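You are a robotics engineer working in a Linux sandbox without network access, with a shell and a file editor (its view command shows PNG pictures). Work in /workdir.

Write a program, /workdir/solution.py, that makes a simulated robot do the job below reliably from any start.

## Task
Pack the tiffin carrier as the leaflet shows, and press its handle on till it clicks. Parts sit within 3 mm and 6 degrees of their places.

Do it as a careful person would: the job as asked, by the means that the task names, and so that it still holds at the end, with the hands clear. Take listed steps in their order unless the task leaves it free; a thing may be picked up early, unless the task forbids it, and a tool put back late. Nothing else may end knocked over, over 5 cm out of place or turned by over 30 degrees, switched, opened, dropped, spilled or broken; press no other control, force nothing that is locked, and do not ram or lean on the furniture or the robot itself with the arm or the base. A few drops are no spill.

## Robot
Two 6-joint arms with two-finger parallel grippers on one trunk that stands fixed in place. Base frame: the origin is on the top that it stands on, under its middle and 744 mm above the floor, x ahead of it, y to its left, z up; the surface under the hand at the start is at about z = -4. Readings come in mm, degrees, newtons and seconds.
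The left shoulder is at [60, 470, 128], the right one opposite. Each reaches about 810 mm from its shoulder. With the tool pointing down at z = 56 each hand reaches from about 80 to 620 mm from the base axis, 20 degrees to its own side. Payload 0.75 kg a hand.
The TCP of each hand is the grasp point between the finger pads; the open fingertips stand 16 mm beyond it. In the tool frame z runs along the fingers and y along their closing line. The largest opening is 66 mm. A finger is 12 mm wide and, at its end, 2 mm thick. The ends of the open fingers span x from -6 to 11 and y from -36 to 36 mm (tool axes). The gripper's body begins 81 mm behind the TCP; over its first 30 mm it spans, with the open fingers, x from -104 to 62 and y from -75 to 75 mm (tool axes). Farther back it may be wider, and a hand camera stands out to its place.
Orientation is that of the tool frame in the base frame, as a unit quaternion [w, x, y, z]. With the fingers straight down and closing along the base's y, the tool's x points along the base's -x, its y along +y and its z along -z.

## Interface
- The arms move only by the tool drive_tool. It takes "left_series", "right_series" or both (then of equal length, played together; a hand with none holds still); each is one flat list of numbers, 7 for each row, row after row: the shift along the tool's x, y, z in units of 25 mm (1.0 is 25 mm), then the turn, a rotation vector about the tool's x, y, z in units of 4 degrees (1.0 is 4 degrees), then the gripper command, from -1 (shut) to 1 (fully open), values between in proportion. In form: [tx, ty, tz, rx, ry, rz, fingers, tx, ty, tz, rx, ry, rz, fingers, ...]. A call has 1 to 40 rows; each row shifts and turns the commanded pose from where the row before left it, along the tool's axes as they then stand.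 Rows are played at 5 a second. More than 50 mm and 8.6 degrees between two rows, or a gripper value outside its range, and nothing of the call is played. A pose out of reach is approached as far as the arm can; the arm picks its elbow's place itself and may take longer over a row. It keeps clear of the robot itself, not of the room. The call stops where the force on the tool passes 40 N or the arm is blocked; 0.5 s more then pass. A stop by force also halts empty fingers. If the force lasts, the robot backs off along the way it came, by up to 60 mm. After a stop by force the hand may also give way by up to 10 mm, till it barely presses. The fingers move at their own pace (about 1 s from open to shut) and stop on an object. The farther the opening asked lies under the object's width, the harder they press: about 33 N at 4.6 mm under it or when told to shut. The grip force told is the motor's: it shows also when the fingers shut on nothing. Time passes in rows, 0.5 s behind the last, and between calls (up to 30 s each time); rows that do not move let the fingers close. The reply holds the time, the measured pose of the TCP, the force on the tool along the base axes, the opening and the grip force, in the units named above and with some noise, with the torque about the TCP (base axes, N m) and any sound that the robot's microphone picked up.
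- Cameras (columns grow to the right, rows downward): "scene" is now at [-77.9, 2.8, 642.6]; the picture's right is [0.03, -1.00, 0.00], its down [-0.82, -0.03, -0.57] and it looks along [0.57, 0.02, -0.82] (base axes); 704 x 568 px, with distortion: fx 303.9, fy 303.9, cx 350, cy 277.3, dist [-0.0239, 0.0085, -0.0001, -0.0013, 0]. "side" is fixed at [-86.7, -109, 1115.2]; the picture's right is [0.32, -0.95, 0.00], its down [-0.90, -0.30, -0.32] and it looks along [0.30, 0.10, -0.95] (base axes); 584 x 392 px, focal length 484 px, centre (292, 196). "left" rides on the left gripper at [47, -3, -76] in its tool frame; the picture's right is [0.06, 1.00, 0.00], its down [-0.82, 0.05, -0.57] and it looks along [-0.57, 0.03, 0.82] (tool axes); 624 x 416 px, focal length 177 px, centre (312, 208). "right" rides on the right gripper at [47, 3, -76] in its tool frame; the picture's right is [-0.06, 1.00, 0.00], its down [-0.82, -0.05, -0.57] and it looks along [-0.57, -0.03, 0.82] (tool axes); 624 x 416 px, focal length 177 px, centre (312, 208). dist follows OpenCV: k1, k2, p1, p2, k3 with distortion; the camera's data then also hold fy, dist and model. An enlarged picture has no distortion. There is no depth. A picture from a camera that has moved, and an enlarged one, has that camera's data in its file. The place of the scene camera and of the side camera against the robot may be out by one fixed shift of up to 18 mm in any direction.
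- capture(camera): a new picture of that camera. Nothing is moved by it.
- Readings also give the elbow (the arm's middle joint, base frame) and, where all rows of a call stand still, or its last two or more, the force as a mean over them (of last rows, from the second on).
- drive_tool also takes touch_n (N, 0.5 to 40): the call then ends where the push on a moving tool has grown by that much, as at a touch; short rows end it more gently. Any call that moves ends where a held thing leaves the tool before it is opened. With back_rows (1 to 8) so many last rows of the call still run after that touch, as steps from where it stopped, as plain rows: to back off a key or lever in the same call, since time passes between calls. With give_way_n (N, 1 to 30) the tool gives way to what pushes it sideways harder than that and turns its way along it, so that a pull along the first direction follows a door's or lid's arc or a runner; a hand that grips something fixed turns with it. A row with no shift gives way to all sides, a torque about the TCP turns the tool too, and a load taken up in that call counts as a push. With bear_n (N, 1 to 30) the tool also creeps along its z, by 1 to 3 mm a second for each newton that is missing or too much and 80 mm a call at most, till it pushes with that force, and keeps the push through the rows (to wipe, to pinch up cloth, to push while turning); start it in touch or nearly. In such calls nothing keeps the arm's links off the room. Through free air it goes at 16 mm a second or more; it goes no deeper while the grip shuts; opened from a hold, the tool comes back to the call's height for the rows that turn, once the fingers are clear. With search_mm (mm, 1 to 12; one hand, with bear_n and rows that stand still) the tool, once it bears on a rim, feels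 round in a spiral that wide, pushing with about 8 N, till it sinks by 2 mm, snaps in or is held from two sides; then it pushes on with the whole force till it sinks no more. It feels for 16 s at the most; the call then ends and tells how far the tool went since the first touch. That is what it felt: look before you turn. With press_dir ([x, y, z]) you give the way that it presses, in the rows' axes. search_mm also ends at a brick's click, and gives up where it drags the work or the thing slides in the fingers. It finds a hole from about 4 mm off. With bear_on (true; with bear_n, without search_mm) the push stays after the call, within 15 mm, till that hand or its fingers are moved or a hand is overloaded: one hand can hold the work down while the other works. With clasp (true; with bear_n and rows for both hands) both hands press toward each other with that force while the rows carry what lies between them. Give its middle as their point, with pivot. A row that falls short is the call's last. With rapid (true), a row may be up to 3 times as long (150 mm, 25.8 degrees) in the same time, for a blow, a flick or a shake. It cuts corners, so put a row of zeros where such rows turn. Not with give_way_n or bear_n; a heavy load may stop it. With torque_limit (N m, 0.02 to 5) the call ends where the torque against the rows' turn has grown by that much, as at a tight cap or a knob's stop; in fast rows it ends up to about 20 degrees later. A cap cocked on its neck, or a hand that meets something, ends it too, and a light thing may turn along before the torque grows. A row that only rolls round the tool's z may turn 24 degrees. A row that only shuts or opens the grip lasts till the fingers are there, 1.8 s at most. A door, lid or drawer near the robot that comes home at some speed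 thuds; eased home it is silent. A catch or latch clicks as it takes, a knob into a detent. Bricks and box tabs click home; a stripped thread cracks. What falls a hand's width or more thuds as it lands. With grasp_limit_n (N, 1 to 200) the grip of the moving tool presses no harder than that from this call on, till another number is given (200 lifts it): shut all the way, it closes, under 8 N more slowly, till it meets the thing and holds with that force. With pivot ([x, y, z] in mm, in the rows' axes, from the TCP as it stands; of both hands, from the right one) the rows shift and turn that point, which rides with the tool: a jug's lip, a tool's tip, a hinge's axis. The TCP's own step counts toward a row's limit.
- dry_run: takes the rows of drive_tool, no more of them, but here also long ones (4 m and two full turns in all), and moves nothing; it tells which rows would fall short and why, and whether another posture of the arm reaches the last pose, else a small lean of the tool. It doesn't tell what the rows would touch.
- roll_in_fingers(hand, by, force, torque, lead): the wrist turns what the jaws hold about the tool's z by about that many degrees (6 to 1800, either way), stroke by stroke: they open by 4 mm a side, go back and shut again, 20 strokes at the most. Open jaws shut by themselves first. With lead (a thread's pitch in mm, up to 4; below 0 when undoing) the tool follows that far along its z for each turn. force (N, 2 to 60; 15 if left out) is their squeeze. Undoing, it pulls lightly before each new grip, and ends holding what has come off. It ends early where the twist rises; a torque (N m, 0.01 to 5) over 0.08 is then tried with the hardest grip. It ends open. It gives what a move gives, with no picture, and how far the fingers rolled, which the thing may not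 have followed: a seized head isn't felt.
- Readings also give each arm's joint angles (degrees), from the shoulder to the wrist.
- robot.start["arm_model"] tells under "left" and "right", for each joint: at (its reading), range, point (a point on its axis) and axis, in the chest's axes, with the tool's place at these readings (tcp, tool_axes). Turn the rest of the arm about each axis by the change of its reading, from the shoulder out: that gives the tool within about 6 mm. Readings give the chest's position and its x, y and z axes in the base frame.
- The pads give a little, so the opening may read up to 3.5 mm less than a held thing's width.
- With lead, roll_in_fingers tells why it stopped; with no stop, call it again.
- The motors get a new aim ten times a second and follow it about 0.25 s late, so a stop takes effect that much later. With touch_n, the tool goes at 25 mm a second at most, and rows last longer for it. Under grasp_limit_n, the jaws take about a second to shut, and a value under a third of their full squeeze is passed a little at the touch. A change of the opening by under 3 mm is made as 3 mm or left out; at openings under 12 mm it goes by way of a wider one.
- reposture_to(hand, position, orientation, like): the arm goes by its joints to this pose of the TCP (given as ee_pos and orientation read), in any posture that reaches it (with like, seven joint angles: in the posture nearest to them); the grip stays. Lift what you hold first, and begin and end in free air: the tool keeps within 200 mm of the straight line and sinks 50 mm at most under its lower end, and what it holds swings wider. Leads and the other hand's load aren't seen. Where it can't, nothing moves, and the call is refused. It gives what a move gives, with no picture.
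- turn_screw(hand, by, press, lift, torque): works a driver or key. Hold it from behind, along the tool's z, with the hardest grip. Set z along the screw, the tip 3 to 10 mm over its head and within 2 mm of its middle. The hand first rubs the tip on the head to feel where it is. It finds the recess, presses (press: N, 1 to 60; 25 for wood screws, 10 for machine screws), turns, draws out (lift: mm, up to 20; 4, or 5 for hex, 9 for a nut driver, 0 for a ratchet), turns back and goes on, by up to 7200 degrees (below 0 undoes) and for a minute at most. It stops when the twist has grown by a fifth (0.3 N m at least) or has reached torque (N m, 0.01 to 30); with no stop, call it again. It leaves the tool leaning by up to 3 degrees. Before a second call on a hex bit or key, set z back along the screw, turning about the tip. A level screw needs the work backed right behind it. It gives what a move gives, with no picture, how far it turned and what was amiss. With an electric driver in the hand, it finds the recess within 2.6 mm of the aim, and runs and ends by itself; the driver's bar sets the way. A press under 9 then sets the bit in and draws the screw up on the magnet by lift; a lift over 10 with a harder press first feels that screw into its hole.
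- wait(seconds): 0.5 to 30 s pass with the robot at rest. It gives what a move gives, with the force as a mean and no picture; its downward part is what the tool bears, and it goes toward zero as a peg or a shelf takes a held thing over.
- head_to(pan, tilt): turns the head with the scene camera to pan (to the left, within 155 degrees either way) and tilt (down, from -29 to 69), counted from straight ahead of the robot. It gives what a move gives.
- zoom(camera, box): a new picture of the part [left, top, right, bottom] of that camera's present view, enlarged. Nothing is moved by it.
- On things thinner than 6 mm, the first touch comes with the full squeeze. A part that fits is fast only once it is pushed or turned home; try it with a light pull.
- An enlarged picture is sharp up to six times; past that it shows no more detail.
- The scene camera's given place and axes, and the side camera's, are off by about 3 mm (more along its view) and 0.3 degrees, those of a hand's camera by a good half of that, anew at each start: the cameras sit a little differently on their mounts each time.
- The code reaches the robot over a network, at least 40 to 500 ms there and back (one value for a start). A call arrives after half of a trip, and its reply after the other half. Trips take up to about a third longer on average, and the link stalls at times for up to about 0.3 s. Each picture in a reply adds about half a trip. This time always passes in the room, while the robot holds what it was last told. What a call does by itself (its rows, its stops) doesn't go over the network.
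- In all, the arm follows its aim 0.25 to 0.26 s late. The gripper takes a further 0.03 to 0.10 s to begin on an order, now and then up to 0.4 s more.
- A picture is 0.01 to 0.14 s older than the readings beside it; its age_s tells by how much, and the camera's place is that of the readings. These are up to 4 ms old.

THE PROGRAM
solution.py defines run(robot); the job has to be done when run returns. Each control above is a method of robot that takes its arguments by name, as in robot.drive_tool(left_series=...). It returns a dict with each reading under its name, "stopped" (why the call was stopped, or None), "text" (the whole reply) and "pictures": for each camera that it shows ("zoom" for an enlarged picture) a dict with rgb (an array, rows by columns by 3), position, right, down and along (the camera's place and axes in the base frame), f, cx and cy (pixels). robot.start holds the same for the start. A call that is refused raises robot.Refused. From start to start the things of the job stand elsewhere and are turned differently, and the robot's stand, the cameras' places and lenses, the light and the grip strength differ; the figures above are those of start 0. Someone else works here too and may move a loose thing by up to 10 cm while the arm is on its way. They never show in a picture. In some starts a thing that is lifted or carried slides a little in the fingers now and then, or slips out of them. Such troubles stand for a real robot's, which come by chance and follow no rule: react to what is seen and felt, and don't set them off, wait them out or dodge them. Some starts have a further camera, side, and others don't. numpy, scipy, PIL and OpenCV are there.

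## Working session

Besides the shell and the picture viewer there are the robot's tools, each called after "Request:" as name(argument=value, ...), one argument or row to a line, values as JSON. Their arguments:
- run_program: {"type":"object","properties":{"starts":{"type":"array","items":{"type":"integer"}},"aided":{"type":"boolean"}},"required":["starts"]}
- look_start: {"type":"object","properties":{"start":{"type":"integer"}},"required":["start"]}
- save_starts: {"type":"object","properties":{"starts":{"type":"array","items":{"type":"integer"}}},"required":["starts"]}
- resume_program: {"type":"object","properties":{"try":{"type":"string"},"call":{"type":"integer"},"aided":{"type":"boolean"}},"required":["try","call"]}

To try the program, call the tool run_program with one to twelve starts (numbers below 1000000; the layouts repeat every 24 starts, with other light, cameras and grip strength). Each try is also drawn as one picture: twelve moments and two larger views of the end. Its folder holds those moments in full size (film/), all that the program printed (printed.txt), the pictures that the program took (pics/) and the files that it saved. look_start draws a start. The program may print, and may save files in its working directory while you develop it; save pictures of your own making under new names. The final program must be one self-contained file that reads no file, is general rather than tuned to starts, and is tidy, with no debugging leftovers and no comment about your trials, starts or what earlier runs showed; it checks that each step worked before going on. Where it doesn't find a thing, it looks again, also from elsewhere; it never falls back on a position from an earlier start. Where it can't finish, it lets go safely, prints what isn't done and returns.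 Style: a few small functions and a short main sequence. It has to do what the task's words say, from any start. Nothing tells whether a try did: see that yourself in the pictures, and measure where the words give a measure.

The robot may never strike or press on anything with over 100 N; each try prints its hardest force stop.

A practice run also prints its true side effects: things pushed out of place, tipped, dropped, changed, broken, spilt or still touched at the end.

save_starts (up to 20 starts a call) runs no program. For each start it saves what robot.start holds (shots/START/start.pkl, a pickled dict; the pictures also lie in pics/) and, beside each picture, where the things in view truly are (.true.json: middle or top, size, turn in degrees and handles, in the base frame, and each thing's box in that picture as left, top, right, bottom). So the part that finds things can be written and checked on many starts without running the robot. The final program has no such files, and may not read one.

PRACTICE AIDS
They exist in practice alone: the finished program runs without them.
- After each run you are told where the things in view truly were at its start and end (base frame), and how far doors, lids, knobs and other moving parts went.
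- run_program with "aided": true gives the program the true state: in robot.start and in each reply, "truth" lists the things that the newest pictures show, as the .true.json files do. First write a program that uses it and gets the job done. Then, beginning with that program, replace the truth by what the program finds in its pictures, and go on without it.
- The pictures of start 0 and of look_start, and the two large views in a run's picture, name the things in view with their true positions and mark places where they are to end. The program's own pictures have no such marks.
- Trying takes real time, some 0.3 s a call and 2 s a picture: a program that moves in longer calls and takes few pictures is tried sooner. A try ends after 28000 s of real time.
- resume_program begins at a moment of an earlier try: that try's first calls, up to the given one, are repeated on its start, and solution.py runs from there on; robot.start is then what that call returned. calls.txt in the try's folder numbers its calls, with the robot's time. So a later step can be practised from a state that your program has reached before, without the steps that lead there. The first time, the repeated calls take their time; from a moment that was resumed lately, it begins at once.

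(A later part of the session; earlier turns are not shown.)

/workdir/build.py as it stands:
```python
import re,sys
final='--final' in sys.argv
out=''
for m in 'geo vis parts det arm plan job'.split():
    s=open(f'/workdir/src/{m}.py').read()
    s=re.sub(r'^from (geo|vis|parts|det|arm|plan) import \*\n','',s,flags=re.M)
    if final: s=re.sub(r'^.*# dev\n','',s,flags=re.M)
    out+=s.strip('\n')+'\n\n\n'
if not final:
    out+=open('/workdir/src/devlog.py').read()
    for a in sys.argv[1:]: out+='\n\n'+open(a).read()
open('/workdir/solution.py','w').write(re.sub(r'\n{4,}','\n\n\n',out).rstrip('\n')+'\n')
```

```bash
cd /workdir && sed -n 900,1314p solution.py
```

```text
    best = 9.0, None, None
    for risk, grasp, spin in sorted(options, key=lambda option: option[0])[:12]:
        if risk + 0.15 < best[0]:
            start = planner.arm.joints(part.way_up(planner.arm, part.pose @ grasp)[-1])
            carry = planner.route(start, part.aim(planner.arm, spin @ grasp), part.width, part, inv(grasp))[0]
            if carry < 1 and risk + carry < best[0]:
                best = risk + carry, grasp, spin
    return best


def choose_hand(planners, part):
    """The arm, grasp and turn for a part; a further arm is weighed only where the first has little room."""
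    best = 9.0, None, None, None
    for planner in planners:
        if best[0] > 0.9:
            best = min(best, (*choose_grasp(planner, part), planner.arm), key=lambda option: option[0])
    risk, grasp, spin, arm = best
    if grasp is None:
        raise Trouble(f"there is no room to take the {part.name}")
    return arm, grasp, spin


def choose_touch(planners, handle):
    """The arm that has the most room to press on the handle, and the tool for that in the handle's axes."""
    options = []
    for planner, spin, touch in product(planners, handle.turns, PRESSES):
        tool = handle.pose @ spin @ touch
        options.append((planner.straight([tool @ BACK, tool], handle.opening), planner.arm, spin @ touch))
    return min(options, key=lambda option: option[0])[1:]


# ---------------------------------------------------------------- the robot and what it knows of the table

CLEARLY_SEEN, SEEN, STILL_SEEN, FAINTLY_SEEN = 0.55, 0.42, 0.33, 0.25
ON_TABLE, NEARBY = (2, 2, 0.001, 0.001, 0.001, 0.7), (3, 3, 3, 0.5, 0.5, 1)
MAST = [Drum(45, (0, 600), count=24)], shift(-10)
ARM_BASE = [Drum(75, (0, 170), count=40), block((-100, 100), (-100, 100), (0, 20), 6)]


class Cell:
    """The robot's arms and cameras, and where the things on the table were last seen."""

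    def __init__(self, robot):
        self.robot, self.scene = robot, Camera(robot, "scene")
        self.arms = [Arm(robot, side) for side in ("left", "right")]
        for arm, other in zip(self.arms, self.arms[::-1]):
            arm.camera, arm.other = Camera(robot, arm.side, arm), other
        propped = [turn(angle * Z) @ turn(27 * Y) for angle in range(-20, 21, 2)]
        self.leaflet = Thing("leaflet", PANELS, attitudes=[propped], tilts=3)
        self.frame = Thing("frame", FOOT, UPRIGHTS, tilts=0.4)
        self.parts = packing_list(self.frame)
        self.loose = [self.frame, self.leaflet, *sorted(self.parts, key=lambda part: part.base is not self.frame)]

    @property
    def table(self):
        return 0.0 if self.frame.pose is None else self.frame.pose[2, 3]

    def bodies(self, *without):
        """All that is known to stand or hang over the table, but for the things and arms named."""
        things = [thing.body for thing in self.loose if thing.pose is not None and thing not in without]
        arms = [body for arm in self.arms if arm not in without for body in arm.bodies()]
        return things + arms

    def stow(self, part):
        """Counts a packed part as one with its base from now on."""
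        self.loose.remove(part)
        place = inv(part.base.pose) @ part.pose
        part.base.contents += [moved(shape, place, mute=True) for shape in part.plain + part.details]
        for arm in self.arms:
            arm.sounds = ""

    def latched(self, part):
        return part is self.parts[-1] and any(word in arm.sounds for arm in self.arms for word in ("click", "snap"))

    def planner(self, arm, part=None):
        fixed = [MAST] + [(ARM_BASE, shift(*each.shoulder[:2])) for each in self.arms]
        floor = min(self.table + BOARD, cloud([part.body])[:, 2].min() if part else np.inf)
        return Planner(arm, fixed + self.bodies(arm, part), floor)

    def travel(self, arm, pose):
        """Takes a hand to a pose by a way that is clear of everything."""
        opening = max(arm.opening, arm.fingers)
        risk, path = self.planner(arm, arm.load).route(arm.angles, pose, opening, arm.load, arm.hold)
        if risk >= 1:
            raise Trouble(f"the {arm.side} arm has no clear way")
        arm.follow(path, 30 if arm.load else 42)

    def park(self, arm):
        pose = leaning((330, 470 * arm.sign, 300), 0, 0)
        if norm((pose - arm.pose)[:3, 3]) > 40:
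            self.travel(arm, pose)

    def turn_head(self, pan):
        self.robot.head_to(pan=pan, tilt=63 if pan else 55)
        self.scene.note(self.robot.capture(camera="scene"))

    def inspect(self, thing, camera, guess):
        """Looks closely whether the thing stands at the guess."""
        known = guess is thing.pose
        inside = known and thing in self.parts and thing.over_base()
        view, others = camera.look(cloud([(thing.shapes, guess)]), 30), self.bodies(thing)
        fit = Fit(thing.shapes, guess, [view], ON_TABLE, others, 3) if known and thing is self.frame else None
        if not fit or fit.support < SEEN:
            fit = recognise(thing, [guess], [view], others, 90)
        colour = 1 if inside or not thing.paint else painted(thing, fit.pose, view)
        if fit.support > SEEN and colour > 0.35:
            for part in self.parts:
                if part.base is thing and part.over_base():
                    part.pose = fit.pose @ inv(thing.pose) @ part.pose
            thing.pose = fit.pose
            return True

    def seek(self, thing, camera, views, closely):
        """Looks for a thing where it last stood, then all over the views."""
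        if thing.pose is not None:
            scores = [] if closely else [score for view in views for score, _ in sweep(view, thing, [thing.pose], 4)]
            if max(scores, default=0) > 0.2 or self.inspect(thing, camera, thing.pose):
                return True
        return any(self.inspect(thing, camera, guess) for guess in self.guesses(thing, views))

    def guesses(self, thing, views):
        """The likeliest poses of a thing on the free parts of the table."""
        tiles = np.array(list(product(range(-10, 600, 140), range(-630, 631, 140), [self.table])))
        taken = [pose for _, pose in self.bodies(thing, self.leaflet, *self.arms)]
        for attitudes in thing.attitudes:
            found = []
            for view in views:
                poses = [shift(*tile) @ attitude for tile in tiles[view.shows(tiles, -40)] for attitude in attitudes]
                found += sweep(view, thing, poses, 72)
            free = [(score, pose) for score, pose in found if all(norm((pose - other)[:2, 3]) > 45 for other in taken)]
            yield from best_places(free, 3, 25)

    def survey(self, *wanted):
        """Notes where things stand now; for those wanted, it also looks from elsewhere."""
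        missing = [thing for thing in self.loose if all(thing is not arm.load for arm in self.arms)]
        for camera, pan in [(self.scene, pan) for pan in (0, 25, -25)] + [(arm.camera, 0) for arm in self.arms]:
            if pan:
                self.turn_head(pan)
            views = camera.overview()
            unseen = [thing for thing in missing if not self.seek(thing, camera, views, thing in wanted)]
            missing = [thing for thing in unseen if thing in wanted]
            if pan:
                self.turn_head(0)
            if not missing:
                return
        raise Trouble(f"the {missing[0].name} is not to be seen")

    def sight(self, arm, thing, within):
        """Learns from the hand's camera where the hand truly is against a thing that has been found."""
        view, others = arm.camera.look(cloud([thing.body]), 30), self.bodies(thing)
        fit = locate(thing, view, others, (arm.load or thing).wobble, widely=within > 10)
        if thing is self.frame and within < 10:
            views = [arm.camera.look(cloud([(shapes, fit.pose)]), 10) for shapes in (UPRIGHTS[1::2], FOOT)]
            fit = Fit(thing.shapes, fit.pose, views, (15, 15, 15, 3, 3, 3), others, 4)
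        true = thing.pose @ inv(fit.pose) @ arm.pose
        if fit.support < SEEN or norm((true - arm.pose)[:3, 3]) > within:
            raise Trouble(f"the {thing.name} is not where it was")
        arm.mend(true)

    def watch(self, arm):
        """Sets a free hand where its camera looks along the frame's uprights, as a second eye."""
        heading = wrap(bearing(self.frame.pose[:2, 0]) - 90, 180) - 65 * arm.sign
        arm.fingers = 66
        self.travel(arm, shift(*self.frame.pose[:3, 3]) @ turn(heading * Z) @ leaning((-175, 0, 385), 0, 37))
        self.sight(arm, self.frame, 40)

    def track(self, arm, part, afresh=False):
        """Measures the part that an arm is placing, and the base that it is going into."""
        camera = arm.other.camera if part.base is self.frame else arm.camera
        near, whole = camera.look(cloud([part.body]), 35 if afresh else 20), camera.look(cloud([part.base.body]), 10)
        self.track_part(part, near, afresh)
        self.track_base(part.base, [near, whole])
        if part.play < 1:
            self.cross_check(part, near.eye)

    def track_part(self, part, view, afresh):
        """The farther a part seems to be from where the hand should have it, the more clearly it has to be seen."""
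        others = self.bodies(part)
        fit = Fit(part.shapes, part.pose, [view], [5] * 3 + [part.wobble] * 3, others, 4)
        if afresh or fit.support < SEEN:
            other = recognise(part, acquire(part, view, others, part.wobble), [view], others, 30)
            fit = other if other.support > fit.support + 0.02 else fit
        jump = norm((fit.pose - part.pose)[:3, 3])
        if fit.support < np.interp(jump, (3, 12), (FAINTLY_SEEN, SEEN)) or part.base is not self.frame and jump > 10:
            raise Trouble(f"the {part.name} is not seen over the {part.base.name}")
        part.pose = fit.pose

    def track_base(self, base, views):
        others = self.bodies(base)
        fit = Fit(base.shapes, base.pose, views, ON_TABLE if base is self.frame else NEARBY, others, 4)
        if fit.support < CLEARLY_SEEN and base is not self.frame:
            guess = locate(base, views[-1], others, 0.5).pose
            fit = best_fit([fit, Fit(base.shapes, guess, views, NEARBY, others, 2)])
        if fit.support < STILL_SEEN:
            raise Trouble(f"the {base.name} is not where it was")
        base.pose = fit.pose

    def cross_check(self, part, eye):
        """Sets a part's distance from the eye that has measured it right by the scene camera, which looks across."""
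        view, place = self.scene.look(cloud([part.body]), 40), part.pose[:3, 3]
        fits = [Fit(thing.shapes, thing.pose, [view], (2, 2, 2, 1, 0.3, 1), self.bodies(thing), 3)
                for thing in (part, part.base)]
        gap = fits[0].pose[:3, 3] - apply(fits[1].pose @ inv(part.base.pose), place)
        ray, across = unit(place - eye), unit(np.cross(place - view.eye, Z))
        if min(fit.support for fit in fits) > STILL_SEEN:
            part.pose = shift(*ray * (gap @ across) / (ray @ across)) @ part.pose


# ---------------------------------------------------------------- the steps of the job

def get_ready(cell):
    """Draws both hands back from over the table, finds the frame and learns from it where the hands truly are."""
    for arm in cell.arms:
        arm.move(shift(z=30) @ arm.drawn_in(arm.pose, 60), 25, tries=1)
        cell.park(arm)
    cell.turn_head(0)
    cell.survey(cell.frame)
    for arm in cell.arms:
        cell.watch(arm)
        cell.park(arm)


def approach(cell, arm, part, grasp):
    """Brings the open hand before a part, finding its way by its own camera."""
    arm.fingers = part.opening
    cell.travel(arm, part.pose @ grasp @ BACK)
    cell.sight(arm, part, 30)
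    arm.move(part.pose @ grasp @ shift(z=-30))
    cell.sight(arm, part, 8)


def check_hold(arm):
    arm.load.pose = arm.pose @ arm.hold
    if not arm.holds():
        raise Trouble(f"the {arm.load.name} is not between the fingers")


def lift(arm):
    for pose in arm.load.way_up(arm, arm.pose):
        arm.move(pose, 12, within=5)
    check_hold(arm)


def pick(arm, part, grasp):
    arm.move(part.pose @ grasp, 8, within=1.2)
    arm.load, arm.hold = part, inv(arm.pose) @ part.pose
    arm.grip(0, grasp_limit_n=part.squeeze)
    check_hold(arm)
    lift(arm)


def let_go(arm):
    opening, arm.load, arm.hold = min(66, max(arm.opening, arm.load.width) + 12), None, None
    arm.ease()
    arm.grip(opening)
    arm.move(arm.pose @ BACK, 10, tries=1)


def measure(cell, arm, afresh=False):
    """Sees how the held part lies in the fingers and over its base."""
    check_hold(arm)
    cell.track(arm, arm.load, afresh)
    arm.hold = inv(arm.pose) @ arm.load.pose


def line_up(cell, arm, spin, height):
    """Holds the part at a height over its base, and sets it right till the pictures show it in line."""
    part = arm.load
    for play in part.play * np.linspace(1, 1.6, 7):
        way = [part.aim(arm, spin @ inv(arm.hold), z) for z in (height, *part.stops, part.seat) if z <= height]
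        if cell.planner(arm, part).straight(way, part.width) >= 1:
            raise Trouble(f"the {part.name} has turned too far in the fingers")
        arm.move(way[0], 10, within=0.7 * play, tries=5)
        measure(cell, arm)
        if part.misfit(part.aim(arm, spin @ inv(arm.hold), height) @ arm.hold) < play:
            return
    raise Trouble(f"the {part.name} does not come into line")


def set_down(cell, arm, spin):
    """Takes the part from its last stop down onto its seat; where it catches, it is raised and lined up again."""
    part = arm.load
    for _ in range(3):
        line_up(cell, arm, spin, part.stops[-1])
        for _ in range(3):
            arm.push(part.aim(arm, spin @ inv(arm.hold), part.seat - 3))
            measure(cell, arm)
            if not 1.5 < part.height() < 8:
                break
        arm.ease()
        if part.height() < 2.5:
            return
    raise Trouble(f"the {part.name} does not go down")


def lower(cell, arm, part, spin):
    """Brings the part over its base and down into it, turned by spin."""
    cell.travel(arm, part.aim(arm, spin @ inv(arm.hold)))
    if part.base is not cell.frame:
        check_hold(arm)
        cell.sight(arm, part.base, 30)
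    measure(cell, arm, afresh=part.base is cell.frame)
    for height in part.stops[:-1]:
        line_up(cell, arm, spin, height)
    set_down(cell, arm, spin)
    if part.misfit(part.base.pose) > max(part.play, 1.3):
        line_up(cell, arm, spin, part.seat + 1)


def pack(cell, part):
    """Puts one part into its place and sees that it sits there."""
    if cell.latched(part):
        return
    cell.survey(part, part.base)
    arms = sorted(cell.arms, key=lambda arm: -arm.sign * part.pose[1, 3])
    arm, grasp, spin = choose_hand([cell.planner(arm, part) for arm in arms], part)
    part.tried.append(grasp)
    if part.base is cell.frame:
        cell.watch(arm.other)
    approach(cell, arm, part, grasp)
    if part.over_base():
        cell.track(arm, part)
        if part.seated():
            return
        cell.sight(arm, part, 30)
    else:
        part.home = part.pose
    pick(arm, part, grasp)
    if part.base is cell.frame:
        cell.sight(arm.other, cell.frame, 8)
    lower(cell, arm, part, spin)
    let_go(arm)
    cell.track(arm, part)
    if not part.seated():
        raise Trouble(f"the {part.name} does not sit in its place")


def press_home(cell, handle):
    """Presses on the handle's grip, which lies in the gap between the fingertips, harder and harder till it clicks."""
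    if cell.latched(handle):
        return
    cell.survey(handle, cell.frame)
    arm, touch = choose_touch([cell.planner(arm, handle) for arm in cell.arms], handle)
    approach(cell, arm, handle, touch)
    arm.grip(7, grasp_limit_n=200)
    arm.move(handle.pose @ shift(z=8) @ touch, 8, within=1)
    for _ in range(18):
        height = (inv(handle.pose) @ arm.pose @ inv(touch))[2, 3]
        arm.push(handle.pose @ shift(z=max(-22, height - 6)) @ touch)
        if cell.latched(handle):
            break
    arm.ease()
    arm.move(handle.pose @ shift(z=30) @ touch, tries=1)
    if not cell.latched(handle):
        raise Trouble("the handle has not clicked")


def put_back(cell, arm):
    """Sets a held part down where it came from, or else straight below."""
    part = arm.load
    arm.grip(0)
    if not cell.latched(part):
        with suppress(Trouble):
            check_hold(arm)
            if part.over_base():
                lift(arm)
            cell.survey()
            cell.travel(arm, shift(z=85) @ part.home @ inv(arm.hold))
        with suppress(Trouble):
            check_hold(arm)
            arm.move(part.landed() @ inv(arm.hold), 8, tries=2)
    part.pose = part.landed()
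    let_go(arm)


def back_off(cell):
    """Gets the hands empty and out of the way."""
    for arm in cell.arms:
        with suppress(Trouble, cell.robot.Refused):
            arm.ease()
            if arm.load:
                put_back(cell, arm)
            elif min(cell.planner(arm).gaps(*arm.bodies()[0])) < 20:
                arm.move(arm.pose @ shift(z=-50), tries=1)
    for arm in cell.arms:
        with suppress(Trouble, cell.robot.Refused):
            cell.park(arm)


def persist(step, cell, *things):
    """Does a step, beginning it anew where something goes wrong; tells whether it worked."""
    for _ in range(8):
        try:
            step(cell, *things)
            return True
        except (Trouble, cell.robot.Refused) as trouble:
            print(f"Setback: {trouble}")
        finally:
            back_off(cell)
    return False


def run(robot):
    cell = Cell(robot)
    handle = cell.parts[-1]
    if not persist(get_ready, cell):
        return print("Not done: nothing is packed.")
    for number, part in enumerate(cell.parts):
        if not persist(pack, cell, part):
            return print("Not done; still to be packed:", ", ".join(left.name for left in cell.parts[number:]))
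        if part is not handle:
            cell.stow(part)
    if not persist(press_home, cell, handle):
        return print("Not done: all is packed, but the handle has not clicked.")
    print("The tiffin carrier is packed, and its handle has clicked.")
```

```bash
cd /workdir && cp solution.py final_029.py && cp -r src src_v8
```

```text
(no output)
```

Request:
run_program(
  starts=[45,124,125,127,128,129,130,132,133,134,135,136],
)

```text
start 45: the simulator could not run this start; take another

start 124: the program ran to its end; ended at 689 s after 414 calls; force stops 0; side effects: none; picture: runs/029_start124/film.png
truly, at the start (base frame, mm): tiffin frame middle [368.0, -76.0, 127.0], turned -96.0 degrees; yellow tiffin pot middle [278.0, -471.0, 35.0], turned 35.0 degrees; green tiffin pot middle [395.0, 139.0, 35.0], turned -95.0 degrees; blue tiffin pot middle [417.0, -280.0, 35.0], turned -75.0 degrees; pink tiffin pot middle [273.0, 331.0, 35.0], turned -24.0 degrees; chilli sauce cup middle [402.0, 324.0, 24.0], turned -170.0 degrees; tiffin lid middle [171.0, -279.0, 25.0], turned -16.0 degrees; carrying handle middle [139.0, 22.0, 8.0], turned 89.0 degrees; tiffin parts board middle [316.0, 211.0, 2.0], turned -95.0 degrees; tiffin leaflet middle [598.0, -84.0, 129.0], turned -88.0 degrees; tiffin parts board middle [350.0, -359.0, 2.0], turned -75.0 degrees
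truly, at the end (base frame, mm): tiffin frame middle [368.0, -75.0, 127.0], turned -96.0 degrees; yellow tiffin pot middle [369.0, -75.0, 30.0], turned -97.0 degrees; green tiffin pot middle [368.0, -74.0, 80.0], turned -97.0 degrees; blue tiffin pot middle [369.0, -74.0, 130.0], turned -96.0 degrees; pink tiffin pot middle [369.0, -74.0, 180.0], turned -97.0 degrees; chilli sauce cup middle [370.0, -73.0, 181.0], turned 78.0 degrees; tiffin lid middle [369.0, -75.0, 220.0], turned -113.0 degrees; carrying handle middle [368.0, -75.0, 268.0], turned 83.0 degrees; tiffin parts board middle [350.0, -359.0, 2.0], turned -75.0 degrees; tiffin parts board middle [316.0, 211.0, 2.0], turned -95.0 degrees
The tiffin carrier is packed, and its handle has clicked.

start 125: the program ran to its end; ended at 708 s after 385 calls; force stops 0; side effects: none; picture: runs/029_start125/film.png
truly, at the start (base frame, mm): tiffin frame middle [372.0, -80.0, 123.0], turned -90.0 degrees; yellow tiffin pot middle [248.0, -477.0, 31.0], turned -65.0 degrees; green tiffin pot middle [451.0, 145.0, 31.0], turned -104.0 degrees; blue tiffin pot middle [410.0, -371.0, 31.0], turned 140.0 degrees; pink tiffin pot middle [535.0, 317.0, 31.0], turned -89.0 degrees; chilli sauce cup middle [490.0, 2.0, 10.0], turned -87.0 degrees; tiffin lid middle [200.0, -252.0, 21.0], turned 13.0 degrees; carrying handle middle [296.0, 163.0, 31.0], turned -14.0 degrees; tiffin parts board middle [384.0, 228.0, -2.0], turned -104.0 degrees; tiffin leaflet middle [621.0, -85.0, 125.0], turned -91.0 degrees; tiffin parts board middle [351.0, -348.0, -2.0], turned -80.0 degrees
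truly, at the end (base frame, mm): tiffin frame middle [373.0, -80.0, 123.0], turned -90.0 degrees; yellow tiffin pot middle [374.0, -81.0, 26.0], turned 91.0 degrees; green tiffin pot middle [374.0, -81.0, 76.0], turned -90.0 degrees; blue tiffin pot middle [374.0, -80.0, 126.0], turned 90.0 degrees; pink tiffin pot middle [374.0, -80.0, 176.0], turned -90.0 degrees; chilli sauce cup middle [373.0, -80.0, 177.0], turned 25.0 degrees; tiffin lid middle [372.0, -81.0, 216.0], turned -136.0 degrees; carrying handle middle [373.0, -80.0, 264.0], turned -90.0 degrees; tiffin parts board middle [351.0, -348.0, -2.0], turned -80.0 degrees; tiffin parts board middle [384.0, 228.0, -2.0], turned -104.0 degrees
Setback: the sauce cup is not where it was
The tiffin carrier is packed, and its handle has clicked.

start 127: the program ran to its end; ended at 723 s after 388 calls; force stops 0; side effects: none; picture: runs/029_start127/film.png
truly, at the start (base frame, mm): tiffin frame middle [393.0, 67.0, 127.0], turned -73.0 degrees; yellow tiffin pot middle [274.0, -378.0, 35.0], turned -98.0 degrees; green tiffin pot middle [391.0, 307.0, 35.0], turned -105.0 degrees; blue tiffin pot middle [469.0, -260.0, 35.0], turned -136.0 degrees; pink tiffin pot middle [234.0, 530.0, 35.0], turned -140.0 degrees; chilli sauce cup middle [388.0, 467.0, 24.0], turned -50.0 degrees; tiffin lid middle [202.0, -150.0, 25.0], turned -95.0 degrees; carrying handle middle [236.0, 328.0, 35.0], turned -15.0 degrees; tiffin parts board middle [326.0, 392.0, 2.0], turned -105.0 degrees; tiffin parts board middle [377.0, -209.0, 2.0], turned -72.0 degrees; tiffin leaflet middle [601.0, 132.0, 130.0], turned -83.0 degrees
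truly, at the end (base frame, mm): tiffin frame middle [394.0, 68.0, 127.0], turned -73.0 degrees; yellow tiffin pot middle [395.0, 68.0, 30.0], turned 108.0 degrees; green tiffin pot middle [395.0, 67.0, 80.0], turned -73.0 degrees; blue tiffin pot middle [394.0, 66.0, 130.0], turned -73.0 degrees; pink tiffin pot middle [395.0, 67.0, 180.0], turned 107.0 degrees; chilli sauce cup middle [395.0, 67.0, 181.0], turned -94.0 degrees; tiffin lid middle [394.0, 67.0, 220.0], turned 161.0 degrees; carrying handle middle [394.0, 68.0, 269.0], turned -73.0 degrees; tiffin parts board middle [326.0, 392.0, 2.0], turned -105.0 degrees; tiffin parts board middle [377.0, -209.0, 2.0], turned -72.0 degrees
The tiffin carrier is packed, and its handle has clicked.

start 128: the program ran to its end; ended at 624 s after 425 calls; force stops 0; side effects: none; picture: runs/029_start128/film.png
truly, at the start (base frame, mm): tiffin frame middle [371.0, 50.0, 124.0], turned -90.0 degrees; yellow tiffin pot middle [284.0, -353.0, 32.0], turned 137.0 degrees; green tiffin pot middle [434.0, 267.0, 32.0], turned -101.0 degrees; blue tiffin pot middle [405.0, -170.0, 32.0], turned -91.0 degrees; pink tiffin pot middle [371.0, 454.0, 32.0], turned -10.0 degrees; chilli sauce cup middle [477.0, 427.0, 21.0], turned -7.0 degrees; tiffin lid middle [166.0, -117.0, 22.0], turned 24.0 degrees; carrying handle middle [278.0, 277.0, 32.0], turned -11.0 degrees; tiffin parts board middle [319.0, -228.0, -1.0], turned -91.0 degrees; tiffin parts board middle [363.0, 347.0, -1.0], turned -101.0 degrees; tiffin leaflet middle [609.0, 42.0, 127.0], turned -94.0 degrees
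truly, at the end (base frame, mm): tiffin frame middle [371.0, 50.0, 124.0], turned -90.0 degrees; yellow tiffin pot middle [372.0, 50.0, 27.0], turned -90.0 degrees; green tiffin pot middle [371.0, 50.0, 77.0], turned -90.0 degrees; blue tiffin pot middle [372.0, 49.0, 127.0], turned -89.0 degrees; pink tiffin pot middle [373.0, 49.0, 177.0], turned -90.0 degrees; chilli sauce cup middle [372.0, 49.0, 178.0], turned -81.0 degrees; tiffin lid middle [372.0, 48.0, 217.0], turned -95.0 degrees; carrying handle middle [371.0, 50.0, 266.0], turned 90.0 degrees; tiffin parts board middle [363.0, 347.0, -1.0], turned -101.0 degrees; tiffin parts board middle [319.0, -228.0, -1.0], turned -91.0 degrees
The tiffin carrier is packed, and its handle has clicked.

start 129: the program ran to its end; ended at 637 s after 402 calls; force stops 0; side effects: none; picture: runs/029_start129/film.png
truly, at the start (base frame, mm): tiffin frame middle [347.0, 16.0, 124.0], turned -92.0 degrees; yellow tiffin pot middle [233.0, -390.0, 32.0], turned -73.0 degrees; green tiffin pot middle [403.0, 212.0, 32.0], turned -101.0 degrees; blue tiffin pot middle [399.0, -369.0, 32.0], turned 92.0 degrees; pink tiffin pot middle [320.0, 413.0, 32.0], turned -96.0 degrees; chilli sauce cup middle [423.0, 398.0, 21.0], turned -86.0 degrees; tiffin lid middle [186.0, -197.0, 22.0], turned 127.0 degrees; carrying handle middle [247.0, 223.0, 32.0], turned -11.0 degrees; tiffin parts board middle [332.0, 293.0, -1.0], turned -101.0 degrees; tiffin leaflet middle [602.0, 49.0, 126.0], turned -88.0 degrees; tiffin parts board middle [332.0, -303.0, -1.0], turned -85.0 degrees
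truly, at the end (base frame, mm): tiffin frame middle [348.0, 16.0, 124.0], turned -91.0 degrees; yellow tiffin pot middle [348.0, 16.0, 27.0], turned 88.0 degrees; green tiffin pot middle [347.0, 15.0, 77.0], turned -91.0 degrees; blue tiffin pot middle [348.0, 15.0, 127.0], turned 89.0 degrees; pink tiffin pot middle [348.0, 16.0, 177.0], turned 88.0 degrees; chilli sauce cup middle [348.0, 16.0, 178.0], turned -162.0 degrees; tiffin lid middle [348.0, 17.0, 217.0], turned -3.0 degrees; carrying handle middle [348.0, 16.0, 265.0], turned -91.0 degrees; tiffin parts board middle [332.0, -303.0, -1.0], turned -85.0 degrees; tiffin parts board middle [332.0, 293.0, -1.0], turned -101.0 degrees
Setback: the right arm was stopped: stopped in row 9 (right hand): the held thing left the tool; the commanded pose is now the measured one
The tiffin carrier is packed, and its handle has clicked.

start 130: the program ran to its end; ended at 603 s after 394 calls; force stops 0; side effects: none; picture: runs/029_start130/film.png
truly, at the start (base frame, mm): tiffin frame middle [376.0, 60.0, 126.0], turned -70.0 degrees; yellow tiffin pot middle [427.0, -310.0, 34.0], turned -164.0 degrees; green tiffin pot middle [415.0, 290.0, 34.0], turned -102.0 degrees; blue tiffin pot middle [432.0, -158.0, 34.0], turned -75.0 degrees; pink tiffin pot middle [295.0, 497.0, 34.0], turned 83.0 degrees; chilli sauce cup middle [496.0, 439.0, 23.0], turned -76.0 degrees; tiffin lid middle [221.0, -257.0, 24.0], turned 113.0 degrees; carrying handle middle [259.0, 302.0, 34.0], turned -12.0 degrees; tiffin parts board middle [345.0, 371.0, 1.0], turned -102.0 degrees; tiffin parts board middle [365.0, -238.0, 1.0], turned -75.0 degrees; tiffin leaflet middle [608.0, 96.0, 128.0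], turned -90.0 degrees
truly, at the end (base frame, mm): tiffin frame middle [376.0, 61.0, 126.0], turned -71.0 degrees; yellow tiffin pot middle [377.0, 61.0, 29.0], turned 109.0 degrees; green tiffin pot middle [377.0, 61.0, 79.0], turned -71.0 degrees; blue tiffin pot middle [376.0, 61.0, 129.0], turned -71.0 degrees; pink tiffin pot middle [377.0, 61.0, 179.0], turned -71.0 degrees; chilli sauce cup middle [377.0, 61.0, 180.0], turned -100.0 degrees; tiffin lid middle [378.0, 61.0, 219.0], turned 12.0 degrees; carrying handle middle [376.0, 61.0, 267.0], turned -70.0 degrees; tiffin parts board middle [345.0, 371.0, 1.0], turned -102.0 degrees; tiffin parts board middle [365.0, -238.0, 1.0], turned -75.0 degrees
Setback: the sauce cup is not where it was
The tiffin carrier is packed, and its handle has clicked.

start 132: the program ran to its end; ended at 610 s after 419 calls; force stops 0; side effects: none; picture: runs/029_start132/film.png
truly, at the start (base frame, mm): tiffin frame middle [359.0, -24.0, 126.0], turned -87.0 degrees; yellow tiffin pot middle [337.0, -426.0, 34.0], turned 109.0 degrees; green tiffin pot middle [387.0, 188.0, 34.0], turned -101.0 degrees; blue tiffin pot middle [411.0, -222.0, 34.0], turned -78.0 degrees; pink tiffin pot middle [322.0, 394.0, 34.0], turned -123.0 degrees; chilli sauce cup middle [433.0, 337.0, 23.0], turned 165.0 degrees; tiffin lid middle [159.0, -160.0, 20.0], turned 153.0 degrees; carrying handle middle [231.0, 199.0, 34.0], turned -11.0 degrees; tiffin parts board middle [317.0, 268.0, 1.0], turned -101.0 degrees; tiffin leaflet middle [605.0, -2.0, 128.0], turned -91.0 degrees; tiffin parts board middle [340.0, -298.0, 1.0], turned -78.0 degrees
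truly, at the end (base frame, mm): tiffin frame middle [361.0, -23.0, 126.0], turned -86.0 degrees; yellow tiffin pot middle [362.0, -23.0, 29.0], turned -86.0 degrees; green tiffin pot middle [362.0, -24.0, 79.0], turned -86.0 degrees; blue tiffin pot middle [362.0, -23.0, 129.0], turned -86.0 degrees; pink tiffin pot middle [362.0, -25.0, 179.0], turned 94.0 degrees; chilli sauce cup middle [362.0, -25.0, 180.0], turned -41.0 degrees; tiffin lid middle [362.0, -23.0, 219.0], turned 37.0 degrees; carrying handle middle [361.0, -23.0, 267.0], turned 94.0 degrees; tiffin parts board middle [340.0, -298.0, 1.0], turned -78.0 degrees; tiffin parts board middle [317.0, 268.0, 1.0], turned -101.0 degrees
The tiffin carrier is packed, and its handle has clicked.

start 133: the program ran to its end; ended at 688 s after 425 calls; force stops 0; side effects: none; picture: runs/029_start133/film.png
truly, at the start (base frame, mm): tiffin frame middle [402.0, -83.0, 125.0], turned -93.0 degrees; yellow tiffin pot middle [260.0, -521.0, 33.0], turned 133.0 degrees; green tiffin pot middle [419.0, 140.0, 33.0], turned -103.0 degrees; blue tiffin pot middle [445.0, -352.0, 33.0], turned 7.0 degrees; pink tiffin pot middle [265.0, 334.0, 33.0], turned 102.0 degrees; chilli sauce cup middle [446.0, 282.0, 21.0], turned 32.0 degrees; tiffin lid middle [125.0, -294.0, 18.0], turned -91.0 degrees; carrying handle middle [264.0, 156.0, 33.0], turned -13.0 degrees; tiffin parts board middle [351.0, 223.0, -1.0], turned -103.0 degrees; tiffin leaflet middle [614.0, -53.0, 127.0], turned -90.0 degrees; tiffin parts board middle [341.0, -370.0, -1.0], turned -76.0 degrees
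truly, at the end (base frame, mm): tiffin frame middle [402.0, -83.0, 125.0], turned -93.0 degrees; yellow tiffin pot middle [403.0, -83.0, 28.0], turned -93.0 degrees; green tiffin pot middle [403.0, -83.0, 78.0], turned -93.0 degrees; blue tiffin pot middle [403.0, -83.0, 128.0], turned -93.0 degrees; pink tiffin pot middle [403.0, -83.0, 178.0], turned 87.0 degrees; chilli sauce cup middle [403.0, -83.0, 178.0], turned -120.0 degrees; tiffin lid middle [403.0, -84.0, 217.0], turned 86.0 degrees; carrying handle middle [402.0, -83.0, 266.0], turned 87.0 degrees; tiffin parts board middle [341.0, -370.0, -1.0], turned -76.0 degrees; tiffin parts board middle [351.0, 223.0, -1.0], turned -103.0 degrees
Setback: the blue pot is not where it was
The tiffin carrier is packed, and its handle has clicked.

start 134: the program ran to its end; ended at 763 s after 447 calls; force stops 0; side effects: none; picture: runs/029_start134/film.png
truly, at the start (base frame, mm): tiffin frame middle [384.0, -10.0, 127.0], turned -103.0 degrees; yellow tiffin pot middle [312.0, -366.0, 35.0], turned 176.0 degrees; green tiffin pot middle [464.0, 212.0, 35.0], turned -107.0 degrees; blue tiffin pot middle [340.0, -190.0, 35.0], turned 65.0 degrees; pink tiffin pot middle [306.0, 424.0, 35.0], turned -3.0 degrees; chilli sauce cup middle [555.0, 340.0, 23.0], turned -47.0 degrees; tiffin lid middle [178.0, -190.0, 24.0], turned -34.0 degrees; carrying handle middle [310.0, 238.0, 35.0], turned -17.0 degrees; tiffin parts board middle [318.0, -251.0, 1.0], turned -96.0 degrees; tiffin parts board middle [402.0, 299.0, 1.0], turned -107.0 degrees; tiffin leaflet middle [639.0, 5.0, 129.0], turned -95.0 degrees
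truly, at the end (base frame, mm): tiffin frame middle [386.0, -11.0, 127.0], turned -106.0 degrees; yellow tiffin pot middle [386.0, -11.0, 29.0], turned -106.0 degrees; green tiffin pot middle [387.0, -12.0, 79.0], turned -106.0 degrees; blue tiffin pot middle [386.0, -12.0, 129.0], turned 75.0 degrees; pink tiffin pot middle [386.0, -12.0, 179.0], turned -106.0 degrees; chilli sauce cup middle [386.0, -11.0, 180.0], turned -31.0 degrees; tiffin lid middle [385.0, -11.0, 219.0], turned -167.0 degrees; carrying handle middle [386.0, -11.0, 268.0], turned -106.0 degrees; tiffin parts board middle [402.0, 299.0, 1.0], turned -107.0 degrees; tiffin parts board middle [318.0, -251.0, 1.0], turned -96.0 degrees
Setback: the right arm was stopped: stopped in row 11 (right hand): the held thing left the tool; the commanded pose is now the measured one
Setback: the right arm was stopped: stopped in row 7 (right hand): the held thing left the tool; the commanded pose is now the measured one
Setback: the left arm was stopped: stopped in row 7 (left hand): the held thing left the tool; the commanded pose is now the measured one
The tiffin carrier is packed, and its handle has clicked.

start 135: the program ran to its end; ended at 592 s after 374 calls; force stops 0; side effects: none; picture: runs/029_start135/film.png
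truly, at the start (base frame, mm): tiffin frame middle [357.0, 86.0, 128.0], turned -87.0 degrees; yellow tiffin pot middle [242.0, -332.0, 36.0], turned 167.0 degrees; green tiffin pot middle [404.0, 327.0, 36.0], turned -92.0 degrees; blue tiffin pot middle [342.0, -85.0, 36.0], turned -63.0 degrees; pink tiffin pot middle [302.0, 486.0, 36.0], turned 169.0 degrees; chilli sauce cup middle [417.0, 431.0, 24.0], turned -88.0 degrees; tiffin lid middle [196.0, -121.0, 25.0], turned -169.0 degrees; carrying handle middle [248.0, 313.0, 36.0], turned -2.0 degrees; tiffin parts board middle [322.0, 395.0, 2.0], turned -92.0 degrees; tiffin parts board middle [335.0, -196.0, 2.0], turned -68.0 degrees
truly, at the end (base frame, mm): tiffin frame middle [357.0, 86.0, 128.0], turned -86.0 degrees; yellow tiffin pot middle [357.0, 85.0, 31.0], turned -86.0 degrees; green tiffin pot middle [357.0, 86.0, 81.0], turned -86.0 degrees; blue tiffin pot middle [358.0, 86.0, 131.0], turned -86.0 degrees; pink tiffin pot middle [358.0, 86.0, 181.0], turned 93.0 degrees; chilli sauce cup middle [357.0, 87.0, 181.0], turned -142.0 degrees; tiffin lid middle [357.0, 87.0, 220.0], turned 146.0 degrees; carrying handle middle [357.0, 86.0, 269.0], turned 94.0 degrees; tiffin parts board middle [322.0, 395.0, 2.0], turned -92.0 degrees; tiffin parts board middle [335.0, -196.0, 2.0], turned -68.0 degrees
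The tiffin carrier is packed, and its handle has clicked.

start 136: the program ran to its end; ended at 826 s after 485 calls; force stops 0; side effects: none; picture: runs/029_start136/film.png
truly, at the start (base frame, mm): tiffin frame middle [363.0, -37.0, 129.0], turned -89.0 degrees; yellow tiffin pot middle [307.0, -405.0, 37.0], turned -34.0 degrees; green tiffin pot middle [422.0, 186.0, 37.0], turned -96.0 degrees; blue tiffin pot middle [401.0, -216.0, 37.0], turned -82.0 degrees; pink tiffin pot middle [321.0, 354.0, 37.0], turned 171.0 degrees; chilli sauce cup middle [460.0, 342.0, 25.0], turned -179.0 degrees; tiffin lid middle [211.0, -192.0, 26.0], turned 74.0 degrees; carrying handle middle [266.0, 182.0, 37.0], turned -6.0 degrees; tiffin parts board middle [344.0, 260.0, 3.0], turned -96.0 degrees; tiffin parts board middle [325.0, -287.0, 3.0], turned -82.0 degrees; tiffin leaflet middle [606.0, -36.0, 131.0], turned -91.0 degrees
truly, at the end (base frame, mm): tiffin frame middle [363.0, -36.0, 129.0], turned -90.0 degrees; yellow tiffin pot middle [363.0, -36.0, 32.0], turned -89.0 degrees; green tiffin pot middle [363.0, -37.0, 82.0], turned -90.0 degrees; blue tiffin pot middle [363.0, -36.0, 132.0], turned -90.0 degrees; pink tiffin pot middle [363.0, -36.0, 182.0], turned 90.0 degrees; chilli sauce cup middle [362.0, -36.0, 182.0], turned 93.0 degrees; tiffin lid middle [362.0, -36.0, 221.0], turned -62.0 degrees; carrying handle middle [363.0, -36.0, 270.0], turned 90.0 degrees; tiffin parts board middle [325.0, -287.0, 3.0], turned -82.0 degrees; tiffin parts board middle [344.0, 260.0, 3.0], turned -96.0 degrees
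Setback: the yellow pot has turned too far in the fingers
Setback: the right arm was stopped: stopped in row 8 (right hand): the held thing left the tool; the commanded pose is now the measured one
Setback: the right arm was stopped: stopped in row 8 (right hand): the held thing left the tool; the commanded pose is now the measured one
Setback: the left arm was stopped: stopped in row 9 (left hand): the held thing left the tool; the commanded pose is now the measured one
The tiffin carrier is packed, and its handle has clicked.
```

View /workdir/runs/029_start136/film.png

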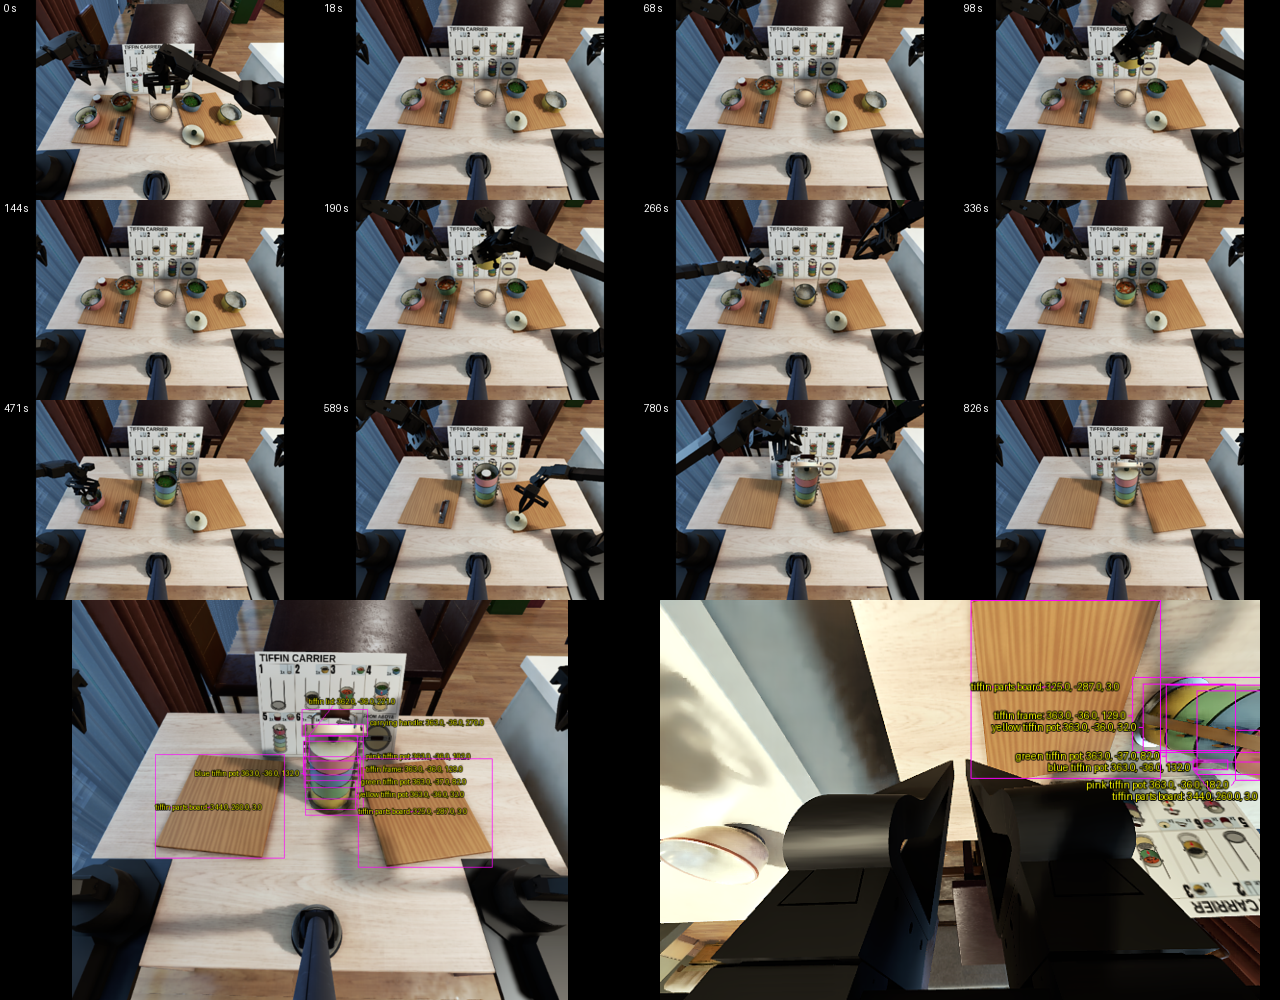

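View /workdir/runs/029_start134/film.png

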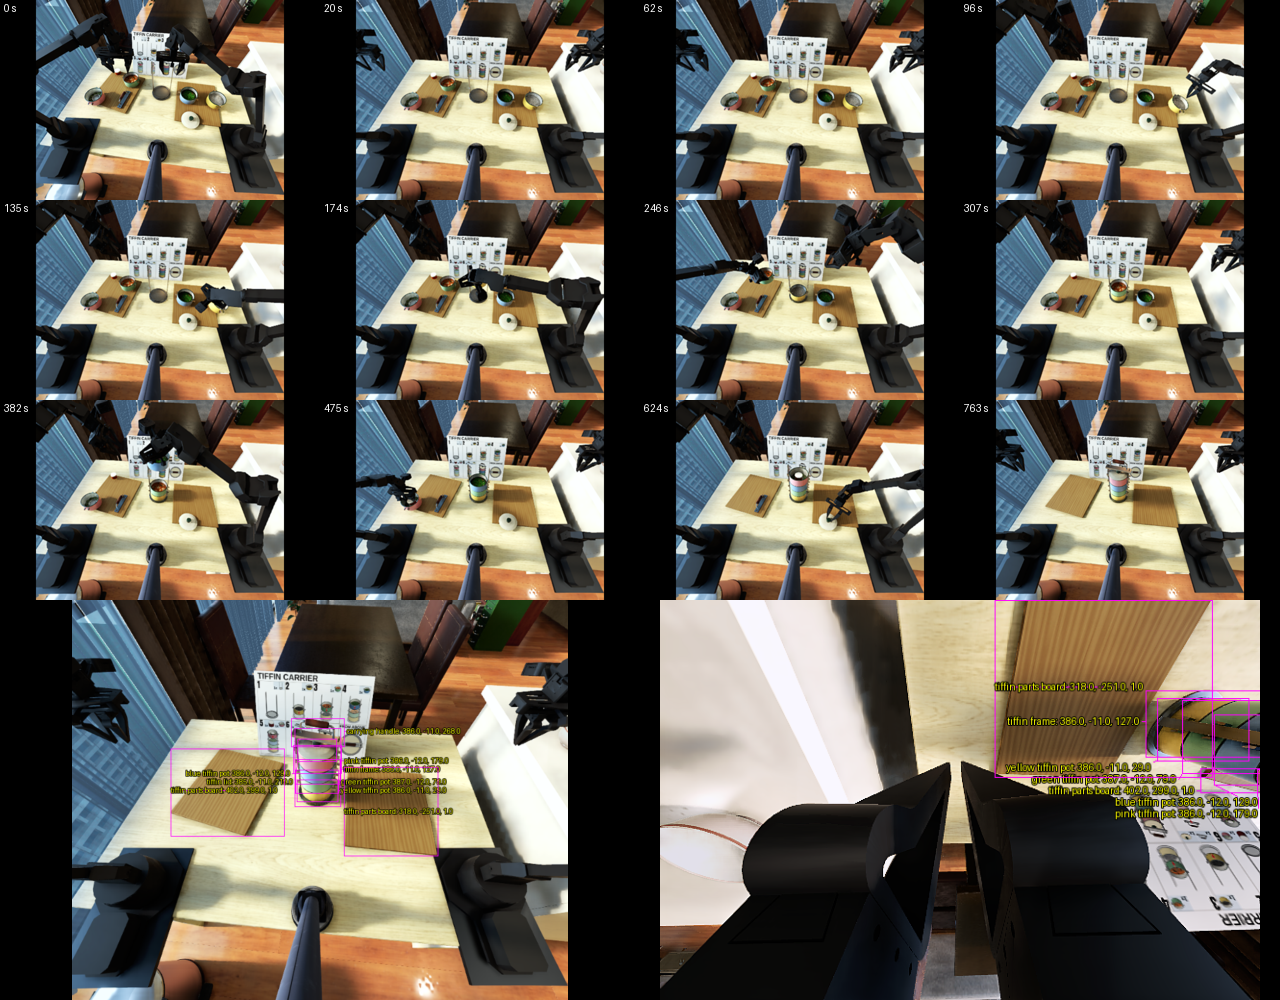

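```bash
cd /workdir && ls runs/029_start136; for d in runs/029_start*; do echo "$d: $(grep -oh 'heard:[^\"]*' $d/calls.txt 2>/dev/null | sort | uniq -c | tr '\n' ';')"; done; tail -n 8 runs/029_start136/printed.txt | cut -c1-300; head -c 600 runs/029_start136/calls.txt
```

```text
calls.txt
film
film.png
pics
printed.txt
solution.py
runs/029_start124: 
runs/029_start125: 
runs/029_start127: 
runs/029_start128: 
runs/029_start129: 
runs/029_start130: 
runs/029_start132: 
runs/029_start133: 
runs/029_start134: 
runs/029_start135: 
runs/029_start136: 
Setback: the yellow pot has turned too far in the fingers
Setback: the right arm was stopped: stopped in row 8 (right hand): the held thing left the tool; the commanded pose is now the measured one
Setback: the right arm was stopped: stopped in row 8 (right hand): the held thing left the tool; the commanded pose is now the measured one
Setback: the left arm was stopped: stopped in row 9 (left hand): the held thing left the tool; the commanded pose is now the measured one
The tiffin carrier is packed, and its handle has clicked.
1 1.9 s drive_tool
2 4.2 s drive_tool
3 6.0 s drive_tool
4 9.9 s drive_tool
5 11.1 s head_to
6 11.2 s capture
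7 11.4 s zoom
8 11.6 s zoom
9 12.2 s zoom
10 17.7 s zoom
11 18.3 s zoom
12 19.3 s zoom
13 20.3 s zoom
14 21.4 s zoom
15 22.7 s zoom
16 31.5 s zoom
17 32.0 s zoom
18 36.5 s drive_tool
19 36.6 s zoom
20 44.3 s drive_tool
21 48.8 s drive_tool
22 48.9 s zoom
23 56.7 s drive_tool
24 56.9 s zoom
25 57.1 s zoom
26 57.3 s zoom
27 57.7 s zoom
28 68.3 s drive_tool
29 68.4 s zoom
30 77.3 s drive_tool
31 77.4 s zoom
32 81.2 s drive_tool
33 81.3 s zoom
34 83.5 s drive_tool
35 85.3 s drive_tool
36 8
```

Request:
run_program(
  starts=[69,93,117,141],
)

```text
start 69: the simulator could not run this start; take another

start 93: the program ran to its end; ended at 617 s after 402 calls; force stops 0; side effects: none; picture: runs/030_start93/film.png
truly, at the start (base frame, mm): tiffin frame middle [324.0, 21.0, 121.0], turned -90.0 degrees; yellow tiffin pot middle [307.0, -393.0, 29.0], turned -42.0 degrees; green tiffin pot middle [480.0, 376.0, 29.0], turned -125.0 degrees; blue tiffin pot middle [326.0, -127.0, 29.0], turned 97.0 degrees; pink tiffin pot middle [237.0, 392.0, 29.0], turned -12.0 degrees; chilli sauce cup middle [355.0, 385.0, 17.0], turned -47.0 degrees; tiffin lid middle [106.0, -192.0, 15.0], turned -126.0 degrees; carrying handle middle [229.0, 256.0, 29.0], turned -17.0 degrees; tiffin leaflet middle [571.0, 46.0, 123.0], turned -92.0 degrees; tiffin parts board middle [320.0, 317.0, -5.0], turned -107.0 degrees; tiffin parts board middle [311.0, -263.0, -5.0], turned -79.0 degrees
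truly, at the end (base frame, mm): tiffin frame middle [326.0, 24.0, 121.0], turned -90.0 degrees; yellow tiffin pot middle [325.0, 24.0, 24.0], turned 90.0 degrees; green tiffin pot middle [325.0, 24.0, 74.0], turned 90.0 degrees; blue tiffin pot middle [325.0, 23.0, 124.0], turned 90.0 degrees; pink tiffin pot middle [325.0, 23.0, 174.0], turned -90.0 degrees; chilli sauce cup middle [326.0, 25.0, 174.0], turned -131.0 degrees; tiffin lid middle [325.0, 24.0, 213.0], turned 63.0 degrees; carrying handle middle [326.0, 24.0, 262.0], turned 90.0 degrees; tiffin parts board middle [320.0, 317.0, -5.0], turned -107.0 degrees; tiffin parts board middle [311.0, -263.0, -5.0], turned -79.0 degrees
Setback: the left arm was stopped: stopped in row 10 (left hand): the held thing left the tool; the commanded pose is now the measured one
The tiffin carrier is packed, and its handle has clicked.

start 117: the program ran to its end; ended at 653 s after 405 calls; force stops 0; side effects: none; picture: runs/030_start117/film.png
truly, at the start (base frame, mm): tiffin frame middle [324.0, 21.0, 121.0], turned -90.0 degrees; yellow tiffin pot middle [307.0, -393.0, 29.0], turned -42.0 degrees; green tiffin pot middle [480.0, 376.0, 29.0], turned -125.0 degrees; blue tiffin pot middle [326.0, -127.0, 29.0], turned 97.0 degrees; pink tiffin pot middle [236.0, 392.0, 29.0], turned -12.0 degrees; chilli sauce cup middle [354.0, 385.0, 17.0], turned -47.0 degrees; tiffin lid middle [106.0, -192.0, 15.0], turned -126.0 degrees; carrying handle middle [229.0, 256.0, 29.0], turned -17.0 degrees; tiffin parts board middle [311.0, -263.0, -5.0], turned -79.0 degrees; tiffin parts board middle [320.0, 317.0, -5.0], turned -107.0 degrees; tiffin leaflet middle [571.0, 46.0, 123.0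], turned -92.0 degrees
truly, at the end (base frame, mm): tiffin frame middle [325.0, 25.0, 121.0], turned -90.0 degrees; yellow tiffin pot middle [324.0, 25.0, 24.0], turned 90.0 degrees; green tiffin pot middle [326.0, 25.0, 74.0], turned -91.0 degrees; blue tiffin pot middle [326.0, 27.0, 124.0], turned 90.0 degrees; pink tiffin pot middle [325.0, 26.0, 174.0], turned -91.0 degrees; chilli sauce cup middle [324.0, 27.0, 174.0], turned -136.0 degrees; tiffin lid middle [324.0, 25.0, 213.0], turned 63.0 degrees; carrying handle middle [325.0, 25.0, 262.0], turned 90.0 degrees; tiffin parts board middle [320.0, 317.0, -5.0], turned -107.0 degrees; tiffin parts board middle [311.0, -263.0, -5.0], turned -79.0 degrees
The tiffin carrier is packed, and its handle has clicked.

start 141: the simulator could not run this start; take another
```

```bash
cd /workdir && export OMP_NUM_THREADS=1 && python3 build.py && cat fp.py | head -40
```

```text
import glob,re,numpy as np,sys
for d in sorted(sum([glob.glob('runs/'+a+'*') for a in sys.argv[1:]],[])):
    last=None; out=[]; cur=''; mis=''; L=open(d+'/log.txt').read().split('\n')
    for i,l in enumerate(L):
        m=re.match(r'===== (.*?) (left|right)',l)
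        if m: cur=m[1]
        m=re.match(r'#(\d+) +(\S+) frame sup.*true \[(.*?)\] (\S+)',l)
        if m:
            p=np.array(m[3].split()[:2]+[m[4]],float)
            if last is not None and abs(p-last).max()>1.5: out.append(f"#{m[1]} {cur[:4]} {p-last} h{(re.findall(r'misfit .*? ([0-9.]+) *]',L[i+1]) or [''])[0]}")
            last=p
    print(d[5:],' | '.join(out))
```

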